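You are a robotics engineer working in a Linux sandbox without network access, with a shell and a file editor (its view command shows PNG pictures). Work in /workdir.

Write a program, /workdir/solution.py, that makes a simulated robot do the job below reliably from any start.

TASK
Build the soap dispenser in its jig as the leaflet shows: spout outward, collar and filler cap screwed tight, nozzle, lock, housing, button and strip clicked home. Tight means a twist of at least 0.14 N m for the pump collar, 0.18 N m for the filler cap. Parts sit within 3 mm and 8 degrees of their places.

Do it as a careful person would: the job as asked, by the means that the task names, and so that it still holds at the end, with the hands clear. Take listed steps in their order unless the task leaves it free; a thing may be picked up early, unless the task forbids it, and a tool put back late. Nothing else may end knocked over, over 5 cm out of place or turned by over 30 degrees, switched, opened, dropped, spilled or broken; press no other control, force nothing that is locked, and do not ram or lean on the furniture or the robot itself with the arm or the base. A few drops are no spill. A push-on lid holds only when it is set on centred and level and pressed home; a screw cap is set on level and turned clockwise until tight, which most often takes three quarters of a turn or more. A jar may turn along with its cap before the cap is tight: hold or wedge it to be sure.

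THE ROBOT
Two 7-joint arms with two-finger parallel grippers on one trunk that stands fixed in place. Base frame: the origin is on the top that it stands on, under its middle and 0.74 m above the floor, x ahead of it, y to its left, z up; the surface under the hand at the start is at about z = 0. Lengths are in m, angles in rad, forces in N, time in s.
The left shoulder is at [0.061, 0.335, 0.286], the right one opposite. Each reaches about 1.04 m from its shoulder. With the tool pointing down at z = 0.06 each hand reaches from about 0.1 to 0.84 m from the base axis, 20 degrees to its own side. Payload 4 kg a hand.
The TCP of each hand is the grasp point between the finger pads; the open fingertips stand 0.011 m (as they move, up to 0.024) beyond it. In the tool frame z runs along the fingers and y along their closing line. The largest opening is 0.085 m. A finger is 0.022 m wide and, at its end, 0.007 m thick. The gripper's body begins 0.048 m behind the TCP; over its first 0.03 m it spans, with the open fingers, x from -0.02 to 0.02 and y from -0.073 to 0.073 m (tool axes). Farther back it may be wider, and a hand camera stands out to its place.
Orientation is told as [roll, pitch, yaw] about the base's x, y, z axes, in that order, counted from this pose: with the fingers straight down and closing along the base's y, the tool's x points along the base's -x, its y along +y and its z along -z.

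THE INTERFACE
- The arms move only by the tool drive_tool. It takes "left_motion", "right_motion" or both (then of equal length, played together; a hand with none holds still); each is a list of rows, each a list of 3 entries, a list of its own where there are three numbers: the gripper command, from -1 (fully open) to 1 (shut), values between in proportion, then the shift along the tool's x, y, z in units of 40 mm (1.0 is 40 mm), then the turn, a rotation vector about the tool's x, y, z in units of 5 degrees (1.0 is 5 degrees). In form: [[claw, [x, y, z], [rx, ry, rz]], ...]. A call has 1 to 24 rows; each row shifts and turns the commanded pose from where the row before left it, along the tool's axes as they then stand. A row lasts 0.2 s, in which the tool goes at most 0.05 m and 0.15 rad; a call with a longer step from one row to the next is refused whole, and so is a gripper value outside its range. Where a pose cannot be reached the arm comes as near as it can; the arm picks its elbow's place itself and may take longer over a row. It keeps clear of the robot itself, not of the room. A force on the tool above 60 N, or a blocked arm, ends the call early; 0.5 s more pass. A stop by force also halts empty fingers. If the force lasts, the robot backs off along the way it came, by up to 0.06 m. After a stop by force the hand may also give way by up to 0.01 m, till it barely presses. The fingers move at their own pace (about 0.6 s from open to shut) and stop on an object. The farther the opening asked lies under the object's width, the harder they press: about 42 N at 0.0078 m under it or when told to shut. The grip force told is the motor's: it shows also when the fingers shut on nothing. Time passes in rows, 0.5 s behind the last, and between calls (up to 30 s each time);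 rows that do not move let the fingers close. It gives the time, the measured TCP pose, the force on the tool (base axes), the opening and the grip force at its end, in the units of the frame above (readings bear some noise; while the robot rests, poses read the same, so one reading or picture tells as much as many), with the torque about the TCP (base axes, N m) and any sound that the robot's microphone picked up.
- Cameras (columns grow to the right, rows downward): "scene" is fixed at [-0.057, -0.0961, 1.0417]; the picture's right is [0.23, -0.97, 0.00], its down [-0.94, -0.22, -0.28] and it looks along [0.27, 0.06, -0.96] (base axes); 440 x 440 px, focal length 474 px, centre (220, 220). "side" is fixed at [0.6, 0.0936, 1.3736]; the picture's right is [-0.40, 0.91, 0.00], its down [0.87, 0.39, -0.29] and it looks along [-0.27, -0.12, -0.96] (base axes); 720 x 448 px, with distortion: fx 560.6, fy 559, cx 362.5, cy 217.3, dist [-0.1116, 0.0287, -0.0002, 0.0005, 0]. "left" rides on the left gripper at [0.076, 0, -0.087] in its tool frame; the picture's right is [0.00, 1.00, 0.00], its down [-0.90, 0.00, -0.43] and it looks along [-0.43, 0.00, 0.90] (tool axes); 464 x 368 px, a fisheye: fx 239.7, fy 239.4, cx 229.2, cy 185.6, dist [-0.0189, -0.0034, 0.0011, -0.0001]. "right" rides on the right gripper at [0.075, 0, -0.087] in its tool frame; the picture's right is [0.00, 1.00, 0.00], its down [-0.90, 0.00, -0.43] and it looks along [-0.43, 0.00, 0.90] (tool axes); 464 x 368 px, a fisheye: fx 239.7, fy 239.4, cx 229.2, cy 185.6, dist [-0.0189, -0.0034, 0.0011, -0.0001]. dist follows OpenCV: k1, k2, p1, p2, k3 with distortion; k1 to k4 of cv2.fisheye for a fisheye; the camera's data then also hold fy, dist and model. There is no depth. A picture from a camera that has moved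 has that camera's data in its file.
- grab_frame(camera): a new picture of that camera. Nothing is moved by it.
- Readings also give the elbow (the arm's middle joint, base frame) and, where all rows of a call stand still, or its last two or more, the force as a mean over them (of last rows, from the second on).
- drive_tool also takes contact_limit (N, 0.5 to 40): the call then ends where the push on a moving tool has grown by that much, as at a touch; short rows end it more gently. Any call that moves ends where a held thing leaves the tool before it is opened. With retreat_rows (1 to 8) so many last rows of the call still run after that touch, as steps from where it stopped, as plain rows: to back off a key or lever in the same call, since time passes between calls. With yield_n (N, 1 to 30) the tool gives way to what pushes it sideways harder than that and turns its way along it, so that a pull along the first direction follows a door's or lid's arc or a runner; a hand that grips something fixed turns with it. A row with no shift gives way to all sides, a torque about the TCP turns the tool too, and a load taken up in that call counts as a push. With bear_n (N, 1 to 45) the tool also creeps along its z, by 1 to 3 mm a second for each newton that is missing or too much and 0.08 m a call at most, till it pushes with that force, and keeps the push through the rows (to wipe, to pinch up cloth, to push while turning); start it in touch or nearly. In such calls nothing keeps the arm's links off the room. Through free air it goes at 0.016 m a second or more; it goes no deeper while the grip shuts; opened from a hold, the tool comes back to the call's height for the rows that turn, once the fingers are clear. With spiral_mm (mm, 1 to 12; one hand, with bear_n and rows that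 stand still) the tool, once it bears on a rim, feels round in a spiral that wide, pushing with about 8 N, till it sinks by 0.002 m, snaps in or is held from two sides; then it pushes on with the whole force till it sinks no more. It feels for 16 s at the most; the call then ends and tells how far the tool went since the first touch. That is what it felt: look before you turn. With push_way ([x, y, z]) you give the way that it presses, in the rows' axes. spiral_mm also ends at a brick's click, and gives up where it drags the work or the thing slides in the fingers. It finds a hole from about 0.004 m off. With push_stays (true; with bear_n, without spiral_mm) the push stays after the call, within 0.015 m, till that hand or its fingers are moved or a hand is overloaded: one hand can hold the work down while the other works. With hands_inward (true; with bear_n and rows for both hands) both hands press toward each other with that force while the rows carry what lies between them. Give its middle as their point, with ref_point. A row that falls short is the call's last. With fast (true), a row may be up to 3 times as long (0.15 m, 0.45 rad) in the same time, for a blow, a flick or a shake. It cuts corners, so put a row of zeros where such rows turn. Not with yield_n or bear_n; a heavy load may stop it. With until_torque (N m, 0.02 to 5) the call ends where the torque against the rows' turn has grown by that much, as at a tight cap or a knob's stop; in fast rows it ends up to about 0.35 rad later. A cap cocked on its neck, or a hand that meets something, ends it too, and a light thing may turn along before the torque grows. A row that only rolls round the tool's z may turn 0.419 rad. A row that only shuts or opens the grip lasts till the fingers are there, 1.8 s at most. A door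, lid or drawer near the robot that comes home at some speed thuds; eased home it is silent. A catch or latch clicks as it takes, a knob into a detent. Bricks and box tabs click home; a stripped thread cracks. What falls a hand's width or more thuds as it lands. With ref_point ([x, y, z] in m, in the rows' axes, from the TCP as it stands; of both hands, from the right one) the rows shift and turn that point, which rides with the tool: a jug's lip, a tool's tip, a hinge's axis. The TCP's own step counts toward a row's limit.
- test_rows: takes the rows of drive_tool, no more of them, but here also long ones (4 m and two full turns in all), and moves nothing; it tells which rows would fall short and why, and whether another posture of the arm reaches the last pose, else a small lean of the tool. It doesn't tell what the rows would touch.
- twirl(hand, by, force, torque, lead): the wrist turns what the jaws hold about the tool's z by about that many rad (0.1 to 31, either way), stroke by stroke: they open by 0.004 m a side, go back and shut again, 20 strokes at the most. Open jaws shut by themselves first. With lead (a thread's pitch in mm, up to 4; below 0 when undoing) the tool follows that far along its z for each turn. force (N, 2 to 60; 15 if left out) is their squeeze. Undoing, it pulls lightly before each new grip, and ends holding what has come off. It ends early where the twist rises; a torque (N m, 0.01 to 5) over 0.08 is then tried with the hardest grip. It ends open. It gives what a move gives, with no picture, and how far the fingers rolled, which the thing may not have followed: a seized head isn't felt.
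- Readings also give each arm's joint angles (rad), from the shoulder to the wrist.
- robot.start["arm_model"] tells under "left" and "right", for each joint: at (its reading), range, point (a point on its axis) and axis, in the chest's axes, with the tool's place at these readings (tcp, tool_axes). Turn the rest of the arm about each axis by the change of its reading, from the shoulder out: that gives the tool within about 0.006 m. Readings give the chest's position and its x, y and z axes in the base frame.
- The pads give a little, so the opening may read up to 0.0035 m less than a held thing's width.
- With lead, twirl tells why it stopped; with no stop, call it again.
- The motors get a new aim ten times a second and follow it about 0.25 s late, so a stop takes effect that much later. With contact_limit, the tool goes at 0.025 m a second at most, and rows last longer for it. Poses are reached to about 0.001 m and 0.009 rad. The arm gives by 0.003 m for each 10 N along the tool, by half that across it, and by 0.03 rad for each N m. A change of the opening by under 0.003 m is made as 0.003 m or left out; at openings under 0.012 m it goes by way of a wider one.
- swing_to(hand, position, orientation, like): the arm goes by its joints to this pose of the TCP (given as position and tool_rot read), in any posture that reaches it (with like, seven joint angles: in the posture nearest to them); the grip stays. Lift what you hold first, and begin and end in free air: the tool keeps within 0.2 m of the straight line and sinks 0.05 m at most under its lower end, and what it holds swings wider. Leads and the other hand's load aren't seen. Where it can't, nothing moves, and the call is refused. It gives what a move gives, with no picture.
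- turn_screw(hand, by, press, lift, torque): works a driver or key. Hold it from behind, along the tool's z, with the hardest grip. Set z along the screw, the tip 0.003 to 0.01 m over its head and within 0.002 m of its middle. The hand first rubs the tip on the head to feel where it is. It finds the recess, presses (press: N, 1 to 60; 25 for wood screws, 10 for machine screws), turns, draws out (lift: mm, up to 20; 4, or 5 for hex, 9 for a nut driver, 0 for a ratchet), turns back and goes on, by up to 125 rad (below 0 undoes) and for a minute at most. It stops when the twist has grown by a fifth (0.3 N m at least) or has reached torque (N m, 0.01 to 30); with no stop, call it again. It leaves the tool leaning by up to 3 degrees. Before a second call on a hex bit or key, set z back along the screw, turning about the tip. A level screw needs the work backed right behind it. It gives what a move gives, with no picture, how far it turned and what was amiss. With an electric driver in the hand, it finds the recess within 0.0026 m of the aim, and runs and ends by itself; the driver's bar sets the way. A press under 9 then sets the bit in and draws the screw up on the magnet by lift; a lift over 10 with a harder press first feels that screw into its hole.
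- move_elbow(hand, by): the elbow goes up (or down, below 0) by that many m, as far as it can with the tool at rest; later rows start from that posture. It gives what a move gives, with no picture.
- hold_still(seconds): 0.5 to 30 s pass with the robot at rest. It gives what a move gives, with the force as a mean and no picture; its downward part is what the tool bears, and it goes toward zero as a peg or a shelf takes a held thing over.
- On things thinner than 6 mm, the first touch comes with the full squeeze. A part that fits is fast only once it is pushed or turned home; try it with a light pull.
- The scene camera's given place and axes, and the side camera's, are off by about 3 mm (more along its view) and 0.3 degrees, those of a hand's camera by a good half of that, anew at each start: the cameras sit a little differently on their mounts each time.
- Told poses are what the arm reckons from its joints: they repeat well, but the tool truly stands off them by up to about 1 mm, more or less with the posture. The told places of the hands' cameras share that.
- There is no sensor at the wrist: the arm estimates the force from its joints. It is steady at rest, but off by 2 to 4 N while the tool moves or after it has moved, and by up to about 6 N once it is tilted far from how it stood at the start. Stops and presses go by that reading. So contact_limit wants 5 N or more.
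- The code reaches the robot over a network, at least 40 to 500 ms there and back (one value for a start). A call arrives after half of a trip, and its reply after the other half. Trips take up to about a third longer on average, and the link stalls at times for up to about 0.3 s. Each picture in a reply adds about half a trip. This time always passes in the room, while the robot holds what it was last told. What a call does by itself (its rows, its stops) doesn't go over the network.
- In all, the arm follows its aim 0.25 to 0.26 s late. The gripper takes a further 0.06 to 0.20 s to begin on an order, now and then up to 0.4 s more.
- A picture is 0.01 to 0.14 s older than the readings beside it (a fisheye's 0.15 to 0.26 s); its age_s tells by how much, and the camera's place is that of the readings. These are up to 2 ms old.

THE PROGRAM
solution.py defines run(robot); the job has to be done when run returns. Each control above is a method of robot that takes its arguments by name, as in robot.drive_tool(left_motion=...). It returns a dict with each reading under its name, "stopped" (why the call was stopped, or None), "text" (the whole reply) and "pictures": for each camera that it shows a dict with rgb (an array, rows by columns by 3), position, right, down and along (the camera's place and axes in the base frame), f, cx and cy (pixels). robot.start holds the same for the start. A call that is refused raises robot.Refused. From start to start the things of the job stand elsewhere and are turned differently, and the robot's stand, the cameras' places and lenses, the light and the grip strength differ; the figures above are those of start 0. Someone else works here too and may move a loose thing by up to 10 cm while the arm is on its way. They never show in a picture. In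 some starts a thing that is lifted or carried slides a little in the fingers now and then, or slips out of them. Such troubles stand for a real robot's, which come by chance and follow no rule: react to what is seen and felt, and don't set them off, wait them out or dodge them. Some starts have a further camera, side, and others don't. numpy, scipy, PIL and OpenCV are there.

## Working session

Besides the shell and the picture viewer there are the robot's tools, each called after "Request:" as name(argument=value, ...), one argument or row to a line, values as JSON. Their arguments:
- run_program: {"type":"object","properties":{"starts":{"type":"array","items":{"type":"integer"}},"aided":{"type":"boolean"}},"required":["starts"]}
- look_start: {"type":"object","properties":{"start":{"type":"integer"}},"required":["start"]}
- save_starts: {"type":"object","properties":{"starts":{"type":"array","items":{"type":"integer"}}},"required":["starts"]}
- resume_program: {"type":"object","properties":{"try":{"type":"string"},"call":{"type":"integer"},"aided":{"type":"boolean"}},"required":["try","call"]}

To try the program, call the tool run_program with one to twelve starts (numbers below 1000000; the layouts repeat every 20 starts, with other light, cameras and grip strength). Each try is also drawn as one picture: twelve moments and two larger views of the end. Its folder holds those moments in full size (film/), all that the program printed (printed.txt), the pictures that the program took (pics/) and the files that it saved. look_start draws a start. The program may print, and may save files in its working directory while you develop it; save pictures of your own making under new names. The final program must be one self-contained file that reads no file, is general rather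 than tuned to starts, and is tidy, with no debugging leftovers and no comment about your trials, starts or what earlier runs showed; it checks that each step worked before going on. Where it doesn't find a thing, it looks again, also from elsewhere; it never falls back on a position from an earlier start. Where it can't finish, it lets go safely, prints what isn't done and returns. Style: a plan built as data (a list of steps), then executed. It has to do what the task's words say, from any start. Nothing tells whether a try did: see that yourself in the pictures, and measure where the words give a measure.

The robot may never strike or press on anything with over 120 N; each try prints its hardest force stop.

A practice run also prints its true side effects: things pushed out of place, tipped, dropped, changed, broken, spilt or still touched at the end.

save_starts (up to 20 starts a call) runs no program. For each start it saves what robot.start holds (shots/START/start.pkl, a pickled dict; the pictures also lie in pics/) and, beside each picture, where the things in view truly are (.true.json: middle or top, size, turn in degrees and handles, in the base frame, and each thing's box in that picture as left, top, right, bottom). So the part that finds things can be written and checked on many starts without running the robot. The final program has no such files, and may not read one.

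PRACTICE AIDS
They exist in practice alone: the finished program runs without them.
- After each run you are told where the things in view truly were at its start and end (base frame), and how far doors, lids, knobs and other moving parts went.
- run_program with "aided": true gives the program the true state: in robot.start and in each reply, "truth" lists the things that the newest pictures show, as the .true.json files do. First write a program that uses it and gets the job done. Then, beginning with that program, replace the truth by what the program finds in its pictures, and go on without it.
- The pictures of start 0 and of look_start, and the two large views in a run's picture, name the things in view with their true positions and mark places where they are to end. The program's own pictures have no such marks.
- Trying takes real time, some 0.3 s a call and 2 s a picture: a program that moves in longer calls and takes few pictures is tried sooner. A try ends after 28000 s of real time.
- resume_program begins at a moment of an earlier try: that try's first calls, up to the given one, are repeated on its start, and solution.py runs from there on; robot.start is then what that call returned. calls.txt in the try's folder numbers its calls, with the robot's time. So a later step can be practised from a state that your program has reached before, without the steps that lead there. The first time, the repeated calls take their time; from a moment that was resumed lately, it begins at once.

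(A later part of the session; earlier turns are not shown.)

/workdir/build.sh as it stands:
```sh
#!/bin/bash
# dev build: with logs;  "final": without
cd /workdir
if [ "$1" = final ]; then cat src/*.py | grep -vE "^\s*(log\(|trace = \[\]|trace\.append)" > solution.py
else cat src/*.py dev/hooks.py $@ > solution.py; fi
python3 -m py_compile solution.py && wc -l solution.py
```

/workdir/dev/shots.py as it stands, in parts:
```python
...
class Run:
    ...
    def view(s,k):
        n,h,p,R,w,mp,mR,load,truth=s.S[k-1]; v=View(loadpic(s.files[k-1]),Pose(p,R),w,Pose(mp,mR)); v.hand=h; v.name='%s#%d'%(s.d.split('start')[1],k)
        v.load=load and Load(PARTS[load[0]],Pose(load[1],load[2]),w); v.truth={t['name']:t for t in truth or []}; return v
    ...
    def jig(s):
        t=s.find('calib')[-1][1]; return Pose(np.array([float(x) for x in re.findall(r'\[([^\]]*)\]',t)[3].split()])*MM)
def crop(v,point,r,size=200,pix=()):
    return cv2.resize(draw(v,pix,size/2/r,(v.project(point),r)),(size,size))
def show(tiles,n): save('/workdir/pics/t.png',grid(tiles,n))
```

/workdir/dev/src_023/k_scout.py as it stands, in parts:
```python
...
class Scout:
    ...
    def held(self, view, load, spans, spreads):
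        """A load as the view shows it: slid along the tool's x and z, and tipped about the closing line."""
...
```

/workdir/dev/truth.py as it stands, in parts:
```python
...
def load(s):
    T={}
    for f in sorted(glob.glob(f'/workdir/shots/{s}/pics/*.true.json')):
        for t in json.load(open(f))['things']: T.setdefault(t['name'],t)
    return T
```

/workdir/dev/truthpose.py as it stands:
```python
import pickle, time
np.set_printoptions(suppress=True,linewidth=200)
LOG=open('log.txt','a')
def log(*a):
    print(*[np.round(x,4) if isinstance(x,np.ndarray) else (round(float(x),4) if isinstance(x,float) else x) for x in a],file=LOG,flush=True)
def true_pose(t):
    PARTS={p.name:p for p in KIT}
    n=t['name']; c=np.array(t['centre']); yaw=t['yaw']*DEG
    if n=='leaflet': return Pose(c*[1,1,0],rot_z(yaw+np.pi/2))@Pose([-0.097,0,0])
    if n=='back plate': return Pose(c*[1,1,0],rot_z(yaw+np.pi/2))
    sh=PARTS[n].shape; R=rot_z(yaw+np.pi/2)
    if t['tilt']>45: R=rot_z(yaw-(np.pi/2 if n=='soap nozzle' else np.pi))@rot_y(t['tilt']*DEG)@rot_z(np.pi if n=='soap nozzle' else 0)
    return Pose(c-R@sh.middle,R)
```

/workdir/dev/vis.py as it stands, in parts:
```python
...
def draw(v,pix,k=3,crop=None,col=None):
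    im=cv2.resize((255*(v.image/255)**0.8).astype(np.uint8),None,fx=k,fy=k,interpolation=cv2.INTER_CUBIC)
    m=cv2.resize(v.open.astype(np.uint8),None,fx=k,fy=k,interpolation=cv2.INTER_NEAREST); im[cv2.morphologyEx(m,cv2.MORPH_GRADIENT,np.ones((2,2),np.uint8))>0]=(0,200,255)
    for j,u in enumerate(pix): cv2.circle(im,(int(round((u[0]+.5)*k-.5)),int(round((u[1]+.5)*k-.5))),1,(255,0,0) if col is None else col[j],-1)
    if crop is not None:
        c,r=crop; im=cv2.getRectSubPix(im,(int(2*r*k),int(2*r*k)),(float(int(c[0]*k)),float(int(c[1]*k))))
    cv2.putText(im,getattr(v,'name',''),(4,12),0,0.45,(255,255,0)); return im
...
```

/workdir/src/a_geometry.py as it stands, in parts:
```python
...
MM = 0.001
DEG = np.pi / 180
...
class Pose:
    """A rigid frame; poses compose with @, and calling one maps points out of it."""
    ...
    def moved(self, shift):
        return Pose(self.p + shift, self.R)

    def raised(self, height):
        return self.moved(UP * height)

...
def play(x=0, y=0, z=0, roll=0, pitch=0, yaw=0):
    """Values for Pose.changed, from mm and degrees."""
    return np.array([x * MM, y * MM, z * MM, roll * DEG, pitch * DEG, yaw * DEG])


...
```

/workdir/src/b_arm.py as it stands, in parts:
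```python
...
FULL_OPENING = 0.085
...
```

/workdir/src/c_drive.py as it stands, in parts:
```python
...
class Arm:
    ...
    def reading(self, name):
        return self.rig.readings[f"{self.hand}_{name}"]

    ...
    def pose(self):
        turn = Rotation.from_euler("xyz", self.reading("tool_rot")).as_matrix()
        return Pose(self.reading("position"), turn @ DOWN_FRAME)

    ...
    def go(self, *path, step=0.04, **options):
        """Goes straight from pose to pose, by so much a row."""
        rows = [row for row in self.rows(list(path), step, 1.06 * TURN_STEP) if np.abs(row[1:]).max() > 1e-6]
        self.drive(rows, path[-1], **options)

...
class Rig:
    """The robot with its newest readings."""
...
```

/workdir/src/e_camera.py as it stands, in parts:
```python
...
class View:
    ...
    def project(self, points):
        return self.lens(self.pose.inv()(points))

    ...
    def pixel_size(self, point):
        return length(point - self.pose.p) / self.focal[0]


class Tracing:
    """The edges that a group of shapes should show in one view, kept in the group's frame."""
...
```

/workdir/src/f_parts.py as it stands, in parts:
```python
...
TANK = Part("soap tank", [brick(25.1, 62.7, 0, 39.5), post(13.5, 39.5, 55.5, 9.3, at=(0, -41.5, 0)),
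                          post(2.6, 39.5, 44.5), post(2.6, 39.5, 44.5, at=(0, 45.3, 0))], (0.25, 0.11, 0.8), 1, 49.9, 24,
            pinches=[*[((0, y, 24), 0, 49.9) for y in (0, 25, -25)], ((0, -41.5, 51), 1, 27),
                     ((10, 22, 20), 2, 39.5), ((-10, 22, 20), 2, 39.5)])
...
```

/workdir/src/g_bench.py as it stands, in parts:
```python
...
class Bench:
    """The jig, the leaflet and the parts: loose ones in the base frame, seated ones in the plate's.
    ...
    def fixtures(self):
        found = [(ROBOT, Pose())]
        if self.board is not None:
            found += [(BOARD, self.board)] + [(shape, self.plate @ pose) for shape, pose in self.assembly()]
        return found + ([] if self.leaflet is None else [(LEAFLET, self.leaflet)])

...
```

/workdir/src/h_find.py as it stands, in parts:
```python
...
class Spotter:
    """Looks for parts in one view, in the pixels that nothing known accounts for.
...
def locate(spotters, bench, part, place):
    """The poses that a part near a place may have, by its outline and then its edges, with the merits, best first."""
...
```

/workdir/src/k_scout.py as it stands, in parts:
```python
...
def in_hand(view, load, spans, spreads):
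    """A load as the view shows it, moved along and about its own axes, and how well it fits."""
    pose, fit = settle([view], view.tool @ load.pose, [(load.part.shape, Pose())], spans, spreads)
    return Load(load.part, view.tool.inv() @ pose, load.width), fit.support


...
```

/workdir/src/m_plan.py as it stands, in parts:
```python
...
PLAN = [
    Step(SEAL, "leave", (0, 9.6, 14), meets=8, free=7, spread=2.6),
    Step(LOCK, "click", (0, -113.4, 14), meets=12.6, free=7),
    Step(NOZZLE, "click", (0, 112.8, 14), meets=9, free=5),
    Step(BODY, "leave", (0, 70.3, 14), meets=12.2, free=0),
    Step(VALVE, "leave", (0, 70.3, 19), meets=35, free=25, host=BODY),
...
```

```bash
cd /workdir && cat dev/shots.py; cat /tmp/loc.py; python3 - <<'E'
import pickle, numpy as np
np.set_printoptions(suppress=True,precision=1,linewidth=200)
H=pickle.load(open('runs/024_start0/held.pkl','rb'))
for h in H:
    if h[4]=='soap tank' and h[0]<810 and h[-1]:
        t=h[-1]; print(h[0],'%.0f'%h[1],h[2],h[5]*1000,(np.array(t['centre'])-h[5])*1000,t['tilt'],t['yaw'],h[8])
E
```

```text
exec(open('/workdir/dev/vis.py').read())
import pickle,re
PARTS={p.name:p for p in KIT}
def log(*a): pass
def error(*a): return ''
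class Run:
    def __init__(s,d):
        s.d=d if d.startswith('/') else '/workdir/runs/'+d; s.S=pickle.load(open(s.d+'/shots.pkl','rb')); s.files=sorted(glob.glob(s.d+'/pics/*.png')); s.files=[f for f in s.files if not os.path.basename(f).startswith('000_')]
        s.lines=[(int(l.split('/')[1]),l.split(' ',1)[1].strip()) for l in open(s.d+'/log.txt')]
    def view(s,k):
        n,h,p,R,w,mp,mR,load,truth=s.S[k-1]; v=View(loadpic(s.files[k-1]),Pose(p,R),w,Pose(mp,mR)); v.hand=h; v.name='%s#%d'%(s.d.split('start')[1],k)
        v.load=load and Load(PARTS[load[0]],Pose(load[1],load[2]),w); v.truth={t['name']:t for t in truth or []}; return v
    def find(s,word): return [(k,t) for k,t in s.lines if t.startswith(word)]
    def jig(s):
        t=s.find('calib')[-1][1]; return Pose(np.array([float(x) for x in re.findall(r'\[([^\]]*)\]',t)[3].split()])*MM)
def crop(v,point,r,size=200,pix=()):
    return cv2.resize(draw(v,pix,size/2/r,(v.project(point),r)),(size,size))
def show(tiles,n): save('/workdir/pics/t.png',grid(tiles,n))
import sys,time
exec(open('/workdir/dev/shots.py').read())
_s=open('/workdir/dev/truthpose.py').read(); exec(_s[_s.index('def true_pose'):])
tiles=[]
for d in sys.argv[1].split(','):
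    r=Run(d); B=Bench(); B.board=B.plate=r.jig()
    for st in PLAN[:3]: B.seated[st.part]=st.seat
    for k,t in r.find('DROPPED'):
        name=t[8:t.index(' ref')]; ref,now=map(int,re.findall(r'(?:ref|now) (\d+)',t))
        if len(sys.argv)>2 and name.split()[1] not in sys.argv[2:]: continue
        V=[r.view(j) for j in (now,now+1,now+2,now+3)]; part=PARTS[name]
        T=V[0].truth.get(name) or V[1].truth[name]; c=np.array(T['centre'])
        sp=[Spotter(V[0],B,r.view(ref))]+[Spotter(v,B) for v in V[1:]]
        t0=time.time(); F=locate(sp,B,part,c*[1,1,0]+[0.008,-0.006,0.015]); dt=time.time()-t0
        m,P=F[0]
        print(d[-2:],name.split()[1],'t%.1f'%dt,'err',np.round((P(part.shape.middle)-c)/MM,1),'tilt %s'%T['tilt'],' '.join('%.2f:%.0f'%(m,P.tilt/DEG) for m,P in F[:5]))
        for v in (V[1],V[3]):
            tr=Tracing(v,P,[(part.shape,Pose())],B.fixtures()); tiles.append(crop(v,c,20+0.6*part.shape.size.max()/v.pixel_size(c),150,v.project(P(tr.points))))
show(tiles,10)
740 1467 drive_tool [ 394.8 -314.2   66.3] [ -0.8  -1.8 -18.3] 0 88.0 [-0.2  0.2 -0.2]
741 1468 drive_tool [ 394.3 -314.5  131.5] [ -0.3  -1.5 -17.5] 0 88.0 [-0.1  1.  -0.7]
742 1477 swing_to [ 508.3 -141.   129.8] [ -0.3   0.  -17.8] 0 -90.0 [ 0.3  2.2 -0.6]
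743 1478 drive_tool [ 508.8 -141.8   79.6] [  0.2   0.8 -17.6] 0 -90.0 [-0.4 -0.1 -0.6]
744 1479 hold_still [ 508.8 -141.8   80.1] [  0.2   0.8 -18.1] 0 -90.0 [-0.4  0.  -0.6]
747 1481 drive_tool [ 508.1 -141.7  130.1] [ -0.1   0.7 -18.1] 0 -90.0 [-0.5 -0.2 -1.7]
748 1483 drive_tool [366.  -99.5 130.2] [  0.    0.5 -18.2] 0 -90.0 [-1.   0.3 -0.1]
749 1484 drive_tool [365.9 -99.1  89.5] [  0.1   0.1 -17.5] 0 -90.0 [-1.1 -0.6  0.2]
750 1485 hold_still [365.8 -99.3  89.5] [  0.2   0.3 -17.5] 0 -90.0 [-1.3 -0.4 -0.2]
752 1486 drive_tool [365.7 -99.3  89.5] [  0.3   0.3 -17.5] 0 -90.0 [-1.3 -0.3 -0.2]
753 1487 drive_tool [365.5 -99.6  86.6] [  0.5   0.6 -17.6] 0 -90.0 [-1.2 -0.3  0.4]
754 1488 drive_tool [365.9 -99.2  83.9] [  0.1   0.2 -17.9] 0 -90.0 [-0.9 -0.4  0.6]
755 1490 drive_tool [365.9 -98.9  82.4] [  0.1   0.9 -17.4] 0 -90.0 [-1.2 -0.5  4.4]
756 1491 drive_tool [365.7 -98.9  80.6] [  0.3   0.9 -17.6] 2 -90.0 [-1.2 -1.9  7.9]
757 1492 drive_tool [365.8 -98.7  77.3] [  0.2   0.7 -17.3] 5 -90.0 [-1.2 -2.3  8.3]
758 1494 drive_tool [366.  -99.   74.9] [  0.    1.  -16.9] 6 -90.0 [-1.5 -2.4 11. ]
759 1495 drive_tool [366.1 -98.8  74.8] [ -0.1   0.8 -16.8] 6 -90.0 [-2.5 -3.1 17.7]
760 1496 drive_tool [365.7 -99.7  77. ] [  0.3   0.7 -17. ] 6 -90.0 [-0.4 -0.2 -0.3]
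761 1497 drive_tool [365.4 -99.   76.6] [  0.6   1.  -16.6] 6 -90.0 [-0.7  0.3  0. ]
762 1499 drive_tool [365.7 -98.   75.2] [  0.3   1.  -17.2] 6 -90.0 [-0.8 -1.   4.2]
763 1500 drive_tool [365.9 -97.7  75.1] [  0.1   0.7 -17.1] 6 -90.0 [-0.7 -1.5  8.9]
764 1501 drive_tool [366.  -97.6  75. ] [  0.    0.6 -17. ] 6 -90.0 [-2.  -1.  15.6]
765 1502 drive_tool [365.3 -98.6  77. ] [ -0.3   0.6 -17. ] 6 -90.0 [-0.8  0.6 -0.5]
766 1504 drive_tool [365.8 -99.8  76.5] [  0.2   0.8 -16.5] 6 -90.0 [-0.5  0.1 -0.7]
767 1505 drive_tool [365.9 -99.8  74.8] [  0.1   0.8 -16.8] 6 -90.0 [0.2 0.4 3. ]
768 1506 drive_tool [366.  -99.7  74.7] [  0.    0.7 -16.7] 6 -90.0 [-0.2 -1.7  9.1]
769 1508 drive_tool [366.1 -99.7  74.6] [ -0.1   0.7 -16.6] 7 -90.0 [-1.8 -1.3 15.8]
770 1509 drive_tool [ 365.1 -100.1   75.4] [ -0.1   0.1 -16.4] 6 -90.0 [-0.4 -0.9 -0.3]
771 1510 drive_tool [366.2 -99.6  75.7] [ -0.2   0.6 -16.7] 6 -90.0 [-1.9 -1.   0.1]
772 1511 drive_tool [366.4 -99.7  74.8] [  0.6   0.7 -16.8] 6 -90.0 [-2.2 -2.6  4.5]
773 1512 drive_tool [366.5 -99.5  74.7] [  0.5   0.5 -16.7] 6 -90.0 [-3.6 -3.8 12.2]
774 1514 drive_tool [366.6 -99.4  75.5] [  0.4   0.4 -16.5] 6 -90.0 [-1.9 -0.1 -0.4]
775 1515 drive_tool [364.7 -99.7  76.4] [  0.3   0.7 -16.4] 6 -90.0 [-0.8  0.3 -0.8]
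776 1516 drive_tool [364.8 -99.2  75. ] [  0.2   1.2 -17. ] 6 -90.0 [ 1.2 -1.   5.5]
777 1518 drive_tool [364.9 -99.   74.9] [  0.1   1.  -16.9] 6 -90.0 [ 0.  -2.1 13. ]
778 1518 drive_tool [364.5 -98.7  75.8] [  0.5   0.7 -16.8] 6 -90.0 [2.1 0.6 0.2]
779 1520 drive_tool [366.  -97.7  75.4] [  0.    0.7 -16.4] 6 -90.0 [-1.7 -1.   1.1]
780 1521 drive_tool [366.3 -97.5  75. ] [  0.7   0.5 -17. ] 6 -90.0 [-1.9 -1.8  4.9]
781 1522 drive_tool [366.5 -97.4  74.9] [  0.5   0.4 -16.9] 6 -90.0 [-4.1 -1.9 14.2]
782 1524 drive_tool [366.4 -97.9  75.3] [  0.6   0.9 -16.3] 6 -90.0 [-0.6 -0.9  1.7]
783 1525 drive_tool [ 365.  -100.9   75.1] [  0.    0.9 -17.1] 6 -90.0 [ 0.9 -0.1  0.3]
784 1526 drive_tool [ 365.1 -100.9   74.6] [ -0.1   0.9 -16.6] 6 -90.0 [-0.6 -1.2  5.1]
785 1528 drive_tool [ 365.  -100.8   74.6] [  0.    0.8 -16.6] 6 -90.0 [-1.1 -2.4 14.1]
786 1529 drive_tool [ 364.7 -100.7   75. ] [  0.3   0.7 -17. ] 6 -90.0 [2.1 0.1 1. ]
787 1530 drive_tool [ 365.9 -101.6   75. ] [  0.1   0.6 -17. ] 6 -90.0 [-1.7 -0.3  1.1]
788 1531 drive_tool [ 366.8 -101.4   74.7] [  0.2   0.4 -16.7] 6 -90.0 [-2.3 -1.8  7.5]
789 1533 drive_tool [ 366.9 -101.2   74.6] [  0.1   0.2 -16.6] 6 -90.0 [-3.5 -2.9 14.6]
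790 1534 drive_tool [ 366.8 -101.1   75. ] [  0.2   0.1 -17. ] 6 -90.0 [-0.7  0.4  0.7]
791 1535 drive_tool [365.4 -98.3  74.9] [ -0.4   0.3 -16.9] 6 -90.0 [-0.1  0.2  1.5]
792 1536 drive_tool [365.3 -98.3  74.8] [ -0.3   0.3 -16.8] 6 -90.0 [-1.1 -0.7  8. ]
793 1538 drive_tool [365.4 -98.2  74.8] [ -0.4   0.2 -16.8] 6 -90.0 [-2.4 -1.8 15. ]
794 1539 drive_tool [365.3 -98.1  74.9] [ -0.3   1.1 -16.9] 6 -90.0 [-0.1  0.4  1.4]
795 1540 hold_still [365.2 -98.1  74.9] [ -0.2   1.1 -16.9] 6 -90.0 [-0.1  0.5  1.5]
796 1541 hold_still [365.1 -98.1  74.9] [ -0.1   1.1 -16.9] 6 -90.0 [-0.3  0.6  1.6]
797 1543 drive_tool [364.5 -98.  129.4] [  0.5   0.  -17.4] 6 -90.0 [-0.9  0.8 -0.3]
799 1545 drive_tool [364.8 -98.1 149.7] [  0.2   0.1 -16.7] 6 -90.0 [0.4 0.9 0.5]
800 1547 drive_tool [209.3  -9.6 149.2] [  0.7   0.6 -17.2] 6 -90.0 [0.2 0.3 0.2]
801 1548 drive_tool [209.3  -9.2  61.4] [  0.7   0.2 -16.4] 6 -90.0 [-0.2  1.2  0.4]
802 1550 drive_tool [209.3  -9.1  59.6] [  0.7   0.1 -16.6] 6 -90.0 [0.4 0.7 0.4]
803 1550 drive_tool [209.3  -9.   57.8] [  0.7   1.  -16.8] 6 -90.0 [-0.5 -0.1  0. ]
804 1552 drive_tool [209.4  -8.9  55. ] [  0.6   0.9 -17. ] 6 -90.0 [-0.6  0.7 -0.5]
805 1553 drive_tool [209.5  -8.8  53.8] [  0.5   0.8 -16.8] 6 -90.0 [ 0.3  0.3 -0.7]
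806 1554 drive_tool [209.3  -9.2  51.3] [  0.7   0.2 -16.3] 6 -90.0 [0.4 0.7 0. ]
807 1555 drive_tool [209.4  -8.8  50.8] [  0.6   0.8 -16.8] 6 -90.0 [-0.8  0.6  5.2]
808 1556 drive_tool [209.1  -8.7  50.6] [ -0.1   0.7 -16.6] 5 -90.0 [0.5 0.3 4.2]
```

```bash
cd /workdir && ls runs/024_start0; sed -n 750,757p runs/024_start0/calls.txt | cut -c1-400; grep -E "inspect|pick|held|beside|again|plate|host" runs/024_start0/log.txt | sed -E 's/  +/ /g' | cut -c1-150 | awk '/pick/{h=$0} {print}' | grep -E "inspect|pick|held|again" | head -70
```

```text
calls.txt
film
film.png
held.pkl
log.txt
pics
printed.txt
shots.pkl
solution.py
750 1484.7 s hold_still
751 1484.8 s grab_frame
752 1485.7 s drive_tool
753 1487.1 s drive_tool
754 1488.5 s drive_tool
755 1489.7 s drive_tool
756 1491.1 s drive_tool
757 1492.5 s drive_tool
79/19/185 inspect tank seal [1.42] ERR [0.2 0.2 0. ] tilt 0/0 yaw 0
79/19/185 pick tank seal left [ 0.286 -0.347 0.03 ] 90.0 0.0 0.0389 0.0229
86/20/193 held [-0.598 0.314 0.459] sup 0.6079 ERR [-0.1 0.4 0.2] tilt 0/0 yaw -0
99/22/206 again [-0.723 0.374 0. ] pose [-0.177 0.065 0.497] ERR [-0.9 0.2 -0.5] tilt 0/0 yaw -0
121/25/254 inspect lock barrel [1.18 1.07 0.79] ERR [-0.7 2.7 0.1] tilt 86/86 yaw -0
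121/25/254 pick lock barrel right moving [0.321 0.218 0.03 ] -56.4828 35.0 0.0357 0.0197
130/25/286 > swing_to stopped (right hand): the held thing left the tool; the commanded pose is now the measured one
151/29/334 pick lock barrel left moving [0.456 0.031 0.028] 28.8832 0.0001 0.048 0.032
188/32/408 pick lock barrel left moving [0.464 0.009 0.03 ] -60.9312 20.0 0.0357 0.0197
223/35/479 pick lock barrel left [0.47 0.228 0.047] 93.6933 0.0 0.0357 0.0197
231/36/500 held [-0.675 0.094 -0.045] sup 0.3415 ERR [ 0.3 -0.1 -0.3] tilt 0/0 yaw -0
244/38/512 again [ 0.315 -0.124 0. ] pose [ 0.451 -0.2 -0.133] ERR [-0.1 0.8 -0.5] tilt 0/0 yaw 0
273/41/577 inspect soap nozzle [1.37 1. 0.95 0.66 0.57 0.53] ERR [0.4 0.2 0.2] tilt 90/90 yaw 1
273/41/577 pick soap nozzle left moving [0.383 0.207 0.027] -164.3949 35.0 0.0424 0.0264
300/42/633 inspect soap nozzle [1.3 0.83 0.68 0.57 0.11 0.08] ERR [-0.9 0.5 -0.5] tilt 0/0 yaw 9
300/42/633 pick soap nozzle left [0.384 0.209 0.036] 21.6864 0.0 0.0308 0.0148
307/43/641 held [-0.31 0.15 1.34] sup 0.5961 ERR [-0.5 0.1 -1. ] tilt 0/0 yaw 1
319/45/655 again [0.557 0.039 0. ] pose [-0.191 0.22 -0.339] ERR [-0.4 -0.4 2. ] tilt 1/0 yaw -1
344/48/700 inspect pump body [1.5] ERR [-0.1 2.4 -0.2] tilt 0/0 yaw -0
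344/48/700 pick pump body right [ 0.218 -0.018 0.039] -121.4599 0.0 0.0499 0.0339
351/49/708 held [ 0.041 -0.587 -0.234] sup 0.5563 ERR [-0.4 2. -0.2] tilt 0/0 yaw 0
363/51/718 again [-0.197 -0.348 0. ] pose [ 0.103 0.003 -0.201] ERR [-0.8 1.9 -0.3] tilt 0/0 yaw 0
388/54/760 inspect check valve [1.32] ERR [-0.3 2.3 -1.2] tilt 0/0 yaw -0
388/54/760 pick check valve right [0.219 0.151 0.039] -90.0 0.0 0.0241 0.0081
395/55/768 held [-1.12 -0.3 0.39] sup 0.6527 ERR [-0.5 1. -1.7] tilt 1/0 yaw -0
407/57/778 again [ 0.128 -0.472 0. ] pose [ 0.142 -0.095 -0.175] ERR [-0.5 0.9 -1.4] tilt 1/0 yaw -0
497/75/999 inspect pump spring [1.29] ERR [-0.1 -0.9 -0.5] tilt 0/0 yaw 0
497/75/999 pick pump spring left [0.474 0.054 0.039] 90.0 0.0 0.0319 0.0159
504/76/1007 held [-0.72 -0.247 0.52 ] sup 0.5439 ERR [ 0.1 0. -0.8] tilt 0/0 yaw -0
516/78/1016 again [ 1.03 -0.32 0. ] pose [-0.3 0.135 -0.199] ERR [ 0.5 0.5 -0.7] tilt 0/0 yaw -0
542/81/1070 inspect blue piston [1.5] ERR [-0.1 -0. -1. ] tilt 0/0 yaw 0
542/81/1070 pick blue piston left [0.46 0.148 0.05 ] 90.0 0.0 0.0241 0.0081
549/82/1077 held [-0.244 -0.15 -0.495] sup 0.5683 ERR [-0.2 0.3 -1.1] tilt 0/0 yaw -0
562/84/1088 again [0.161 0.022 0. ] pose [-0.429 0.27 0.109] ERR [ 0.2 0.5 -0.9] tilt 0/0 yaw -0
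587/87/1136 inspect pump collar [1.48] ERR [-0.5 2.9 0. ] tilt 0/0 yaw 0
587/87/1136 pick pump collar right [0.242 0.054 0.026] -90.0 0.0 0.0494 0.0334
594/88/1144 held [-0.359 -0.288 -0.398] sup 0.7233 ERR [-0.8 2.4 0.1] tilt 0/0 yaw -0
606/90/1154 again [-1.57 0.76 0. ] pose [ 0.272 0.647 -0.186] ERR [-0.9 2.1 -0.2] tilt 0/0 yaw -0
635/93/1299 inspect pump housing [1.3] ERR [-1.1 2.9 0.1] tilt 0/0 yaw 0
635/93/1299 pick pump housing right [0.302 0.308 0.052] -48.696 0.0 0.074 0.058
642/94/1306 held [-1.31 0.58 -0.41] sup 0.6669 ERR [-1.1 1.8 1. ] tilt 0/0 yaw 0
654/96/1319 again [-0.675 0.135 0. ] pose [-0.423 -0.492 0.281] ERR [0.7 1.5 0.3] tilt 0/0 yaw -0
686/99/1377 inspect push button [1.3] ERR [-0.5 -1. -0.5] tilt 0/0 yaw -0
686/99/1377 pick push button left [0.521 0.169 0.025] 90.0 0.0 0.0595 0.0435
693/100/1385 held [-1.26 0.08 0.47] sup 0.6072 ERR [ 0.1 0.5 -0.6] tilt 0/0 yaw -0
705/102/1395 again [0.842 0.255 0. ] pose [-0.3 0.007 -0.042] ERR [-0.4 0.3 -0. ] tilt 0/0 yaw 0
731/105/1447 inspect soap tank [1.27 1.05] ERR [ 0.6 1.5 -0.3] tilt 0/0 yaw 0
731/105/1447 pick soap tank right [ 0.395 -0.315 0.045] 88.1193 0.0 0.0659 0.0499
739/106/1465 held [-0.71 0.01 1.39] sup 0.5824 ERR [ 0.3 2.6 -0.9] tilt 0/0 yaw -0
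751/108/1485 again [-0.5 0.053 0. ] pose [ 0.059 -0.068 -0.33 ] ERR [-0.2 -1.1 -1.2] tilt 0/0 yaw -0
821/111/1585 pick soap tank left moving [ 0.209 -0.024 0.041] 89.622 55.0 0.0659 0.0499
835/114/1631 pick soap tank left moving [ 0.209 -0.02 0.044] 89.6158 35.0 0.0659 0.0499
867/117/1708 pick soap tank left moving [0.351 0.151 0.076] 36.2539 35.0 0.0659 0.0499
896/120/1783 pick soap tank left moving [0.47 0.18 0.045] -90.4611 35.0 0.0659 0.0499
903/120/1805 > drive_tool stopped in row 4 (left hand): the held thing left the tool; the commanded pose is now the measured one
919/124/1842 pick soap tank left moving [0.471 0.184 0.045] 72.6436 35.0 0.0659 0.0499
```

```bash
cd /workdir && cat > /tmp/t1.py <<'E'
exec(open('/workdir/dev/shots.py').read())
r=Run('024_start0'); B=Bench(); B.board=B.plate=r.jig()
for st in PLAN[:10]: B.seated[st.part]=st.seat
V=[r.view(k) for k in (109,110,111)]
sp=[Spotter(v,B) for v in V]
F=locate(sp,B,TANK,np.array([0.21,-0.01,0.028]))
tiles=[]
for m,P in F[:6]: print(m,P(TANK.shape.middle),P.p,P.tilt/DEG,P.yaw/DEG)
for m,P in F[:3]:
    for v in V:
        tr=Tracing(v,P,[(TANK.shape,Pose())],B.fixtures()); c=P(TANK.shape.middle); tiles.append(crop(v,c,20+0.6*0.125/v.pixel_size(c),330,v.project(P(tr.points))))
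show(tiles,3)
E
python3 /tmp/t1.py; head -20 dev/vis.py
```

```text
1.5323930493374727 [ 0.21 -0.01  0.03] [ 0.21 -0.01  0.06] 179.74388033345443 -0.3797296507677867
1.5314968082204838 [ 0.21 -0.01  0.03] [ 0.21 -0.01  0.06] 179.74154944141662 179.62061288112383
1.4705786572294293 [ 0.21 -0.01  0.03] [ 0.21 -0.01  0.  ] 0.0 -0.42031383360899843
1.2807970564289608 [ 0.21 -0.01  0.03] [ 0.21 -0.01  0.  ] 0.0 179.62377123619922
import glob,json,os,sys
sys.path.insert(0,'/workdir/dev')
for _f in sorted(glob.glob('/workdir/src/*.py')): exec(compile(open(_f).read(),_f,'exec'))
from cam import loadpic,save,grid
np.set_printoptions(suppress=True,precision=2,linewidth=170)
def nominal(hand):
    d=loadpic(f'/workdir/shots/18/pics/000_{hand}.png'); import pickle; st=pickle.load(open('/workdir/shots/18/start.pkl','rb'))
    tool=Pose(st[hand+'_position'],Rotation.from_euler('xyz',st[hand+'_tool_rot']).as_matrix()@DOWN_FRAME)
    return tool.inv()@Pose(d['position'],np.stack([d[k] for k in('right','down','along')],1))
NOM={h:nominal(h) for h in SIDES}
def pic(run,n): return glob.glob('/workdir/runs/%03d*/pics/%03d_[lr]*.png'%(run,n))[0]
def view(f,opening=0.085,mount=None):
    d=loadpic(f); h='left' if 'left' in f[-10:] else 'right'
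    told=Pose(d['position'],np.stack([d[k] for k in('right','down','along')],1))
    v=View(d,told@NOM[h].inv(),opening,(mount or {}).get(h,Pose())); v.hand=h; v.name=f.split('/')[-3][:3]+'/'+f.split('/')[-1][:-4]; return v
def draw(v,pix,k=3,crop=None,col=None):
    im=cv2.resize((255*(v.image/255)**0.8).astype(np.uint8),None,fx=k,fy=k,interpolation=cv2.INTER_CUBIC)
    m=cv2.resize(v.open.astype(np.uint8),None,fx=k,fy=k,interpolation=cv2.INTER_NEAREST); im[cv2.morphologyEx(m,cv2.MORPH_GRADIENT,np.ones((2,2),np.uint8))>0]=(0,200,255)
    for j,u in enumerate(pix): cv2.circle(im,(int(round((u[0]+.5)*k-.5)),int(round((u[1]+.5)*k-.5))),1,(255,0,0) if col is None else col[j],-1)
    if crop is not None:
```

View /workdir/pics/t.png

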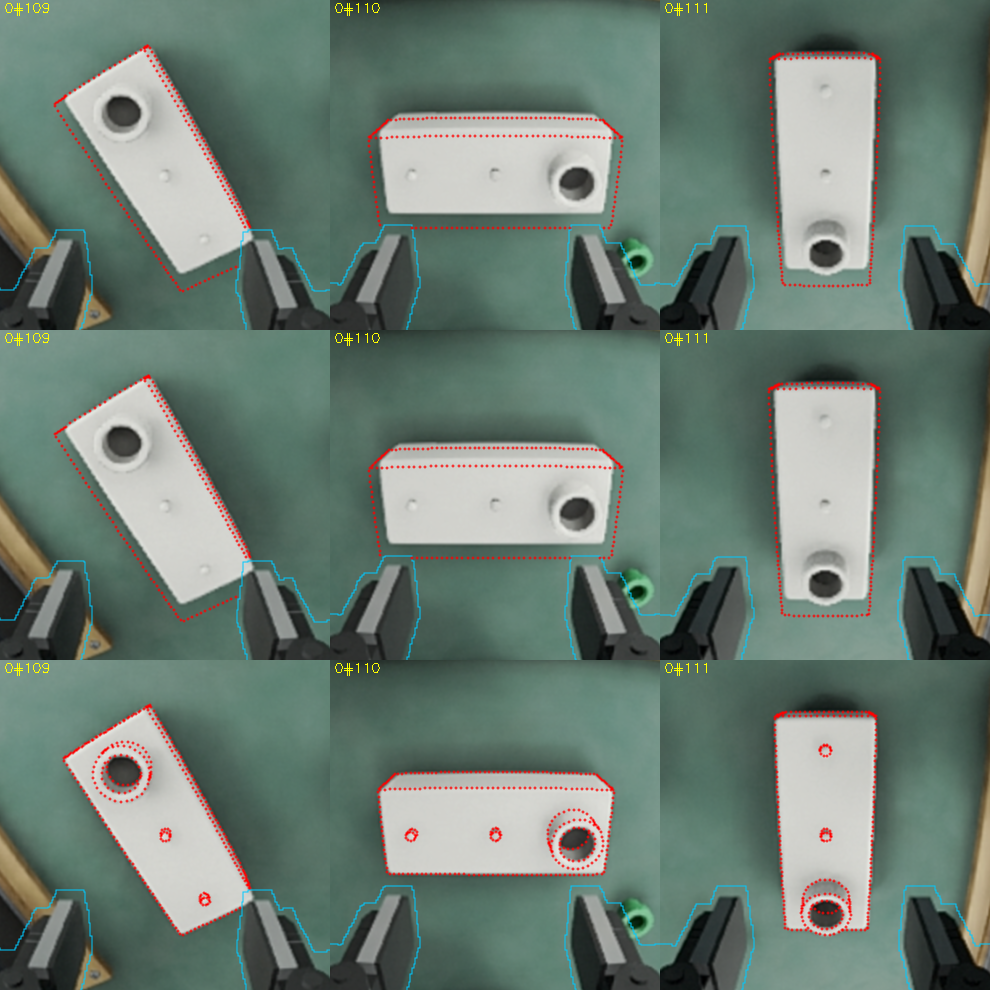

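```bash
cd /workdir && cat > /tmp/x1.py <<'E'

def run(robot):
    rig=Rig(robot); arm=rig.arms['right']; arm.claw=float(np.clip(1-2*0.0399/FULL_OPENING,-1,1))
    top=arm.aim; print(top.p, arm.width)
    for dx,dy in ((0,0),(0,-0.0046),(0.0023,-0.0023),(-0.0023,-0.0023),(0,-0.001),(0,-0.0023)):
        a=top.moved([dx,dy,0]); arm.go(a,step=0.002); f0=arm.force; t0=np.array(arm.reading('ft_torque'))
        out=[]
        for k in range(1,12):
            arm.go(a.raised(-0.002*k),step=0.001); f=arm.force-f0; t=np.array(arm.reading('ft_torque'))-t0
            out.append('%.1f(%.1f,%.1f,%.1f|%.0f,%.0f)'%(arm.pose.p[2]*1000-70.4,*f,*(t[:2]*1000)))
            if f[2]>4.5: break
        T=[t for t in rig.readings['truth'] if t['name']=='soap tank']
        print(dx,dy,' '.join(out),T and T[0]['tilt']); arm.go(a,step=0.004)
E
./build.sh /tmp/x1.py
```

```text
2157 solution.py
```

Request:
resume_program(
  try="024_start0",
  call=752,
  aided=true,
)

```text
start 0: the program ran to its end; ended at 1565 s after 66 calls; force stops 0; side effects: sd tank is still touched; picture: runs/025_start0/film.png
truly, at the start (base frame, m): pump body middle [0.218, -0.02, 0.02], turned -31.0 degrees; check valve middle [0.219, 0.149, 0.011], turned -120.0 degrees; pump spring middle [0.464, 0.053, 0.011], turned -167.0 degrees; blue piston middle [0.46, 0.148, 0.02], turned 69.0 degrees; tank seal middle [0.286, -0.347, 0.005], turned -14.0 degrees; soap tank middle [0.394, -0.316, 0.028], turned 88.0 degrees; filler sieve middle [0.135, -0.109, 0.011], turned 161.0 degrees; pump collar middle [0.242, 0.051, 0.007], turned -132.0 degrees; soap nozzle middle [0.371, 0.204, 0.006], turned 105.0 degrees; lock barrel middle [0.311, 0.231, 0.009], turned 124.0 degrees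; pump housing middle [0.303, 0.305, 0.024], turned -139.0 degrees; push button middle [0.521, 0.17, 0.008], turned -31.0 degrees; filler cap middle [0.292, -0.29, 0.009], turned 78.0 degrees; front strip middle [0.194, -0.316, 0.006], turned -49.0 degrees; leaflet middle [0.641, -0.152, 0.133], turned -90.0 degrees; back plate middle [0.366, -0.07, 0.024], turned -90.0 degrees
truly, at the end (base frame, m): pump body middle [0.365, 0.001, 0.034], turned 1.0 degrees; check valve middle [0.365, 0.001, 0.029], turned -123.0 degrees; pump spring middle [0.365, 0.001, 0.033], turned -160.0 degrees; blue piston middle [0.365, 0.0, 0.063], turned 66.0 degrees; tank seal middle [0.366, -0.059, 0.019], turned -17.0 degrees; soap tank middle [0.366, -0.101, 0.068], turned -90.0 degrees; filler sieve middle [0.135, -0.109, 0.011], turned 161.0 degrees; pump collar middle [0.365, 0.001, 0.05], turned -130.0 degrees; soap nozzle middle [0.365, 0.049, 0.027], turned -89.0 degrees; lock barrel middle [0.365, -0.182, 0.03], turned 127.0 degrees; pump housing middle [0.365, 0.001, 0.038], turned 180.0 degrees; push button middle [0.365, 0.0, 0.08], turned -30.0 degrees; filler cap middle [0.292, -0.29, 0.009], turned 78.0 degrees; front strip middle [0.194, -0.316, 0.006], turned -49.0 degrees; back plate middle [0.365, -0.069, 0.024], turned -90.0 degrees; leaflet middle [0.641, -0.152, 0.133], turned -90.0 degrees
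[ 0.3658 -0.0995  0.0895] 0.05
0 0 17.6(-0.6,0.3,0.6|-90,-120) 14.9(-0.6,0.4,-0.6|-10,-70) 13.5(0.1,0.5,-0.2|-20,-30) 11.8(-0.2,-0.9,2.0|-160,-90) 11.0(-0.1,-2.1,3.3|-50,10) 8.7(-1.1,-3.2,4.4|-70,-190) 4.7(-1.4,-3.8,1.4|100,-320) 2.3(0.1,-2.9,1.3|-20,-220) 0.5(0.4,-2.6,0.8|-100,-110) -0.3(-0.7,-3.8,4.3|-40,-180) -0.5(-1.2,-4.8,9.0|20,-80) 0
0 -0.0046 17.3(-0.3,0.3,-0.6|-30,-80) 14.3(-0.3,1.4,0.9|-100,-20) 13.0(-0.7,0.8,1.1|-20,-50) 10.1(-0.6,0.4,0.0|-40,10) 8.5(0.0,1.9,1.9|-130,-70) 6.2(-1.6,-0.4,1.3|100,-310) 3.6(-1.3,1.0,0.8|-10,-160) 2.0(-1.2,0.5,0.7|90,-200) 0.4(-0.4,1.0,0.2|30,-70) -0.6(-0.6,0.7,3.7|70,0) -0.6(-1.5,0.0,8.1|60,10) 0
0.0023 -0.0023 16.2(-0.2,0.2,-0.5|-90,10) 13.7(-0.1,0.2,0.1|-80,60) 12.3(0.7,1.1,-1.5|-160,110) 10.4(0.6,-0.4,1.7|0,220) 6.9(-1.3,-0.6,-1.0|100,0) 6.0(-2.0,-0.9,1.1|110,100) 3.9(-1.5,0.0,0.8|50,220) 1.8(-1.9,-0.6,1.1|120,200) -0.4(-2.9,-1.2,1.0|230,100) -0.6(-4.0,-1.8,5.4|190,110) 0
-0.0023 -0.0023 15.2(-0.8,-0.4,-0.8|80,-150) 12.6(0.0,-1.0,-1.4|160,0) 11.2(1.4,0.2,0.4|130,-30) 9.6(2.5,-0.4,2.5|210,-110) 8.5(3.3,-2.0,4.6|220,-30) 0
0 -0.001 14.2(0.9,-0.9,-0.5|120,90) 12.6(0.1,0.3,-0.8|-110,0) 10.7(1.2,-0.3,0.4|-220,60) 9.7(1.1,-2.9,3.8|-160,30) 7.4(2.0,-1.7,0.4|-370,170) 3.9(1.6,-1.2,-0.7|-280,150) 1.6(2.0,-2.1,-0.8|-350,180) 0.0(1.9,-2.2,0.3|-380,150) -0.3(0.1,-4.6,5.5|-200,170) 0
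0 -0.0023 13.8(0.0,0.1,0.3|70,-90) 11.0(-0.3,-0.5,0.5|150,-190) 9.6(-0.1,-1.0,0.1|200,-190) 8.4(-0.3,-4.3,3.7|280,-130) 5.0(0.0,-1.7,-0.2|130,-80) 3.4(0.3,-2.9,0.6|40,-40) 1.2(-0.4,-0.5,0.9|-50,-60) -0.3(0.0,-2.2,1.9|-60,-40) -0.5(-0.8,-3.9,6.6|60,-70) 0
```

```bash
cd /workdir && cat > /tmp/t2.py <<'E'
exec(open('/workdir/dev/shots.py').read())
r=Run('024_start0')
tiles=[]
for k in (106,107):
    v=r.view(k); L=r.view(107).load
    for name,l in (('used',L),('search',in_hand(v,L,play(1.5,4,0),play(1,2,0.5))[0])):
        P=v.tool@l.pose; print(k,name,l.pose.p/MM,in_hand(v,l,play(),play(.01,.01,.01))[1])
        tr=Tracing(v,P,[(TANK.shape,Pose())]); tiles.append(draw(v,v.project(P(tr.points)),1.4))
show(tiles,2)
E
python3 /tmp/t2.py
```

```text
106 used [-0.71  0.01 46.43] 0.5857866980479154
106 search [-0.78  0.01 46.49] 0.5916647217025006
107 used [-0.71  0.01 46.43] 0.35385817737835173
107 search [ 1.85 -0.6  46.75] 0.6414644528782792
```

View /workdir/pics/t.png

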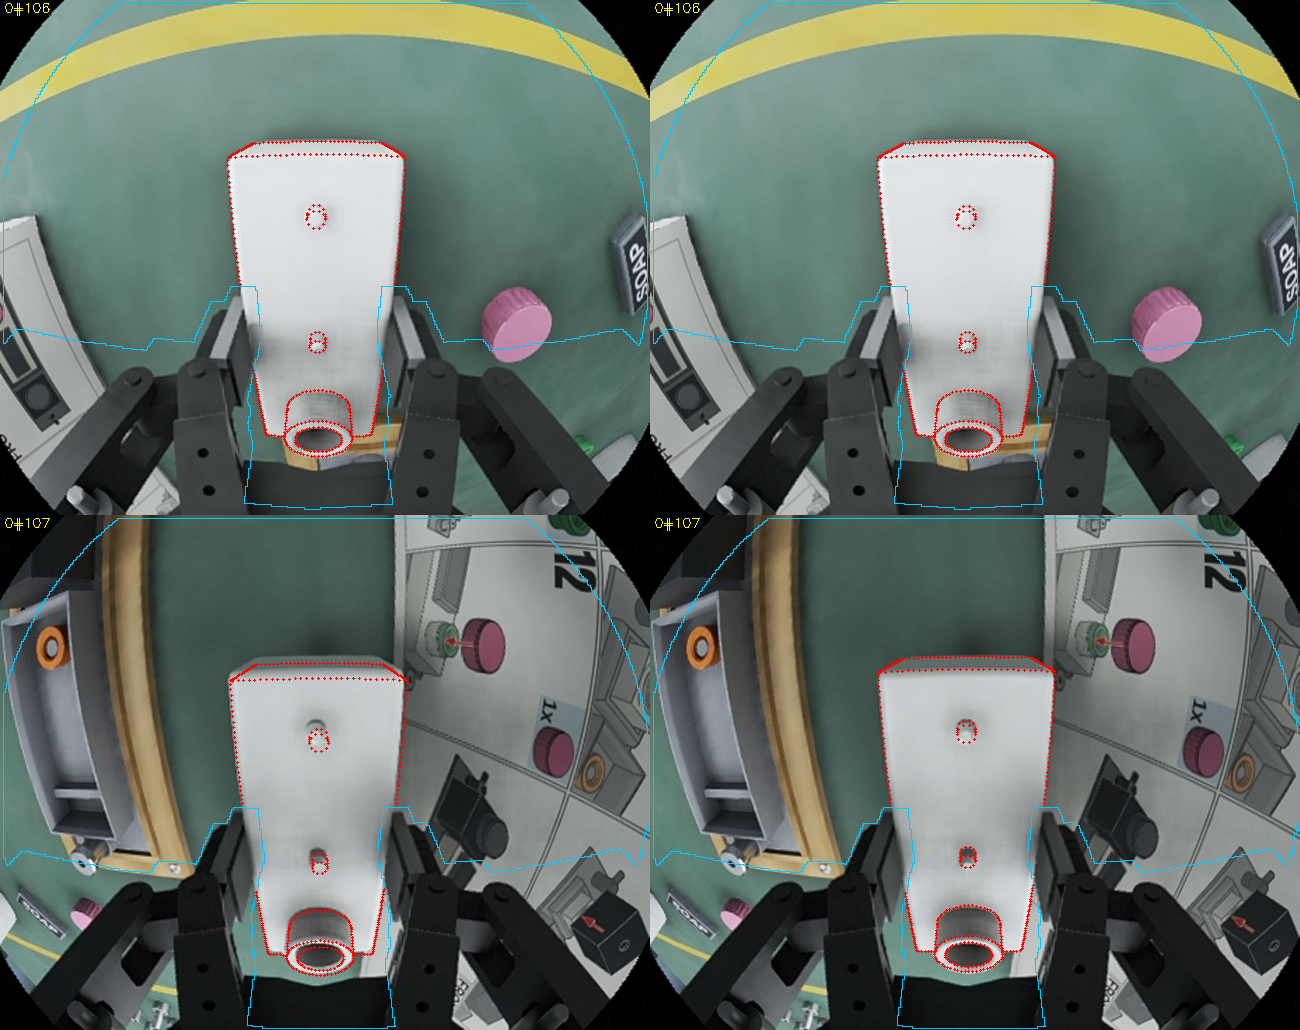

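```bash
cd /workdir && cat /tmp/held.py; cat dev/slides.py; grep -E "held|beside|again" runs/023_start9/log.txt | head -8 | cut -c1-170; ls runs | grep -E "^02[2-4]"
```

```text
import sys,time
exec(open('/workdir/dev/shots.py').read())
from collections import defaultdict
H=defaultdict(list); A=defaultdict(list)
for d in sorted(glob.glob('/workdir/runs/023_*')+glob.glob('/workdir/runs/021_*')):
    r=Run(d)
    try: B=Bench(); B.board=B.plate=r.jig()
    except Exception: continue
    for word in ('held','beside','again'):
      for k,t in r.find(word):
        if k>len(r.S): continue
        n,h,p,R,w,mp,mR,load,truth=r.S[k-1]
        if not load: continue
        name=load[0]
        if word=='again' and name!='soap nozzle': continue
        v=r.view(k); T=v.truth.get(name); part=v.load.part
        if word=='again':
            P=v.tool@spun(v,B,v.load).pose; print('%s%s:%.1f'%(d[-2:],'T' if v.load.pose.R[0,1]>0 else '',wrap(P.yaw-(T['yaw']+90)*DEG)/DEG),end=' '); continue
        if word=='held':
            Ln,sn=in_hand(v,v.load,play(y=1.5),play(0.3,0.5,0.7)); Lw,sw=in_hand(v,v.load,play(y=7),play(0.3,0.5,0.7))
            H[name].append(sw); dy=(Lw.pose.p-Ln.pose.p)[0]/MM
            if abs(dy)>0.7 or sn<0.3: print('\nHELD',v.name,name,'near %.2f wide %.2f dy %.1f'%(sn,sw,dy),np.round(v.tool.R.T@((v.tool@Lw.pose)(part.shape.middle)-T['centre'])/MM,1) if T else '',end='')
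        else:
            Ln,sn=in_hand(v,v.load,play(),play(0.4,0.6,0.7,roll=1.5)); Lw,sw=in_hand(v,v.load,play(y=6,z=10,roll=12),play(0.4,0.6,0.7,roll=1.5))
            A[name].append(sn); e=v.tool.R.T@((v.tool@v.load.pose)(part.shape.middle)-T['centre'])/MM if T else np.zeros(3)
            if sw>sn*1.15 or abs(e).max()>2.5 or sn<0.3: print('\nAIR',v.name,name,'near %.2f wide %.2f'%(sn,sw),np.round((Lw.pose.p-v.load.pose.p)/MM,1),'true err',np.round(e,1),T and T['tilt'],end='')
print()
for n in H: print(n,np.round(np.percentile(H[n],[0,10,50]),2),np.round(np.percentile(A[n],[0,10,50]),2))
"""Changes of the true place of a held part in the tool frame, in free air."""
import pickle,glob,sys,numpy as np
np.set_printoptions(suppress=True,precision=1,linewidth=200)
for d in sys.argv[1:]:
    H=pickle.load(open(d+'/held.pkl','rb')); last=None; out=[]
    for c,t,ctl,hand,name,p,R,w,F,lp,lR,*_,tr in H:
        if tr is None: continue
        q=(np.array(tr['centre'])-p)@R*1000; yaw=tr['yaw']-np.degrees(np.arctan2(-R[0,1],R[1,1])); up=R[2,2]<-0.99
        if last and last[0]==name and c-last[1]<5:
            dq=q-last[2]; dy=(yaw-last[5]+180)%360-180; lev=up and last[6]
            if F[2]<4 and last[7]<4 and (np.abs(dq).max()>2.6 or abs(w-last[3])>0.001 or (lev and (abs(tr['tilt']-last[4])>2 or (abs(dy)>4 and tr['tilt']<20)))): out.append('%d %s +%.0fs z%.0f d%s tilt %s>%s dyaw %.0f w %.1f>%.1f'%(c,name.split()[1],t-t0,p[2]*1000,dq,last[4],tr['tilt'],dy,last[3]*1000,w*1000))
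        else: t0=t
        last=(name,c,q,w,tr['tilt'],yaw,up,F[2])
    if out: print(d[5:],*['\n   '+o for o in out[:8]])
75/19/157    held [-0.54  0.69 -1.04 -0.  ] sup 0.4469 103 spread [0.275 0.094 0.401 0.001]
81/20/162    beside 0.0 0.5664 ERR [1.  0.8 0.1] tilt 2/0 yaw 0
87/21/167    again [ 0.253 -0.365  0.   ] pose [ 0.078 -0.1    0.84 ] ERR [ 1.2  0.3 -0.2] tilt 2/0 yaw 0
149/27/311    held [-0.026  0.406  0.153 -0.   ] sup 0.3581 116 spread [0.294 0.087 0.405 0.001]
155/28/316    beside 0.0 0.5257 ERR [0.7 0.9 0. ] tilt 1/0 yaw -0
161/29/321    again [ 0.213 -0.25   0.   ] pose [ 0.144 -0.089 -0.653] ERR [ 1.4  0.4 -0.1] tilt 1/0 yaw -0
218/34/439    held [-0.056  0.557  0.504 -0.   ] sup 0.5472 58 spread [0.324 0.089 0.431 0.001]
224/35/449    beside 0.0 0.167 ERR [ 1.4 -0.2 -0.3] tilt 0/0 yaw -18
022_start20
022_start25
023_start13
023_start14
023_start15
023_start16
023_start19
023_start27
023_start40
023_start5
023_start57
023_start6
023_start8
023_start9
024_start0
024_start9
```

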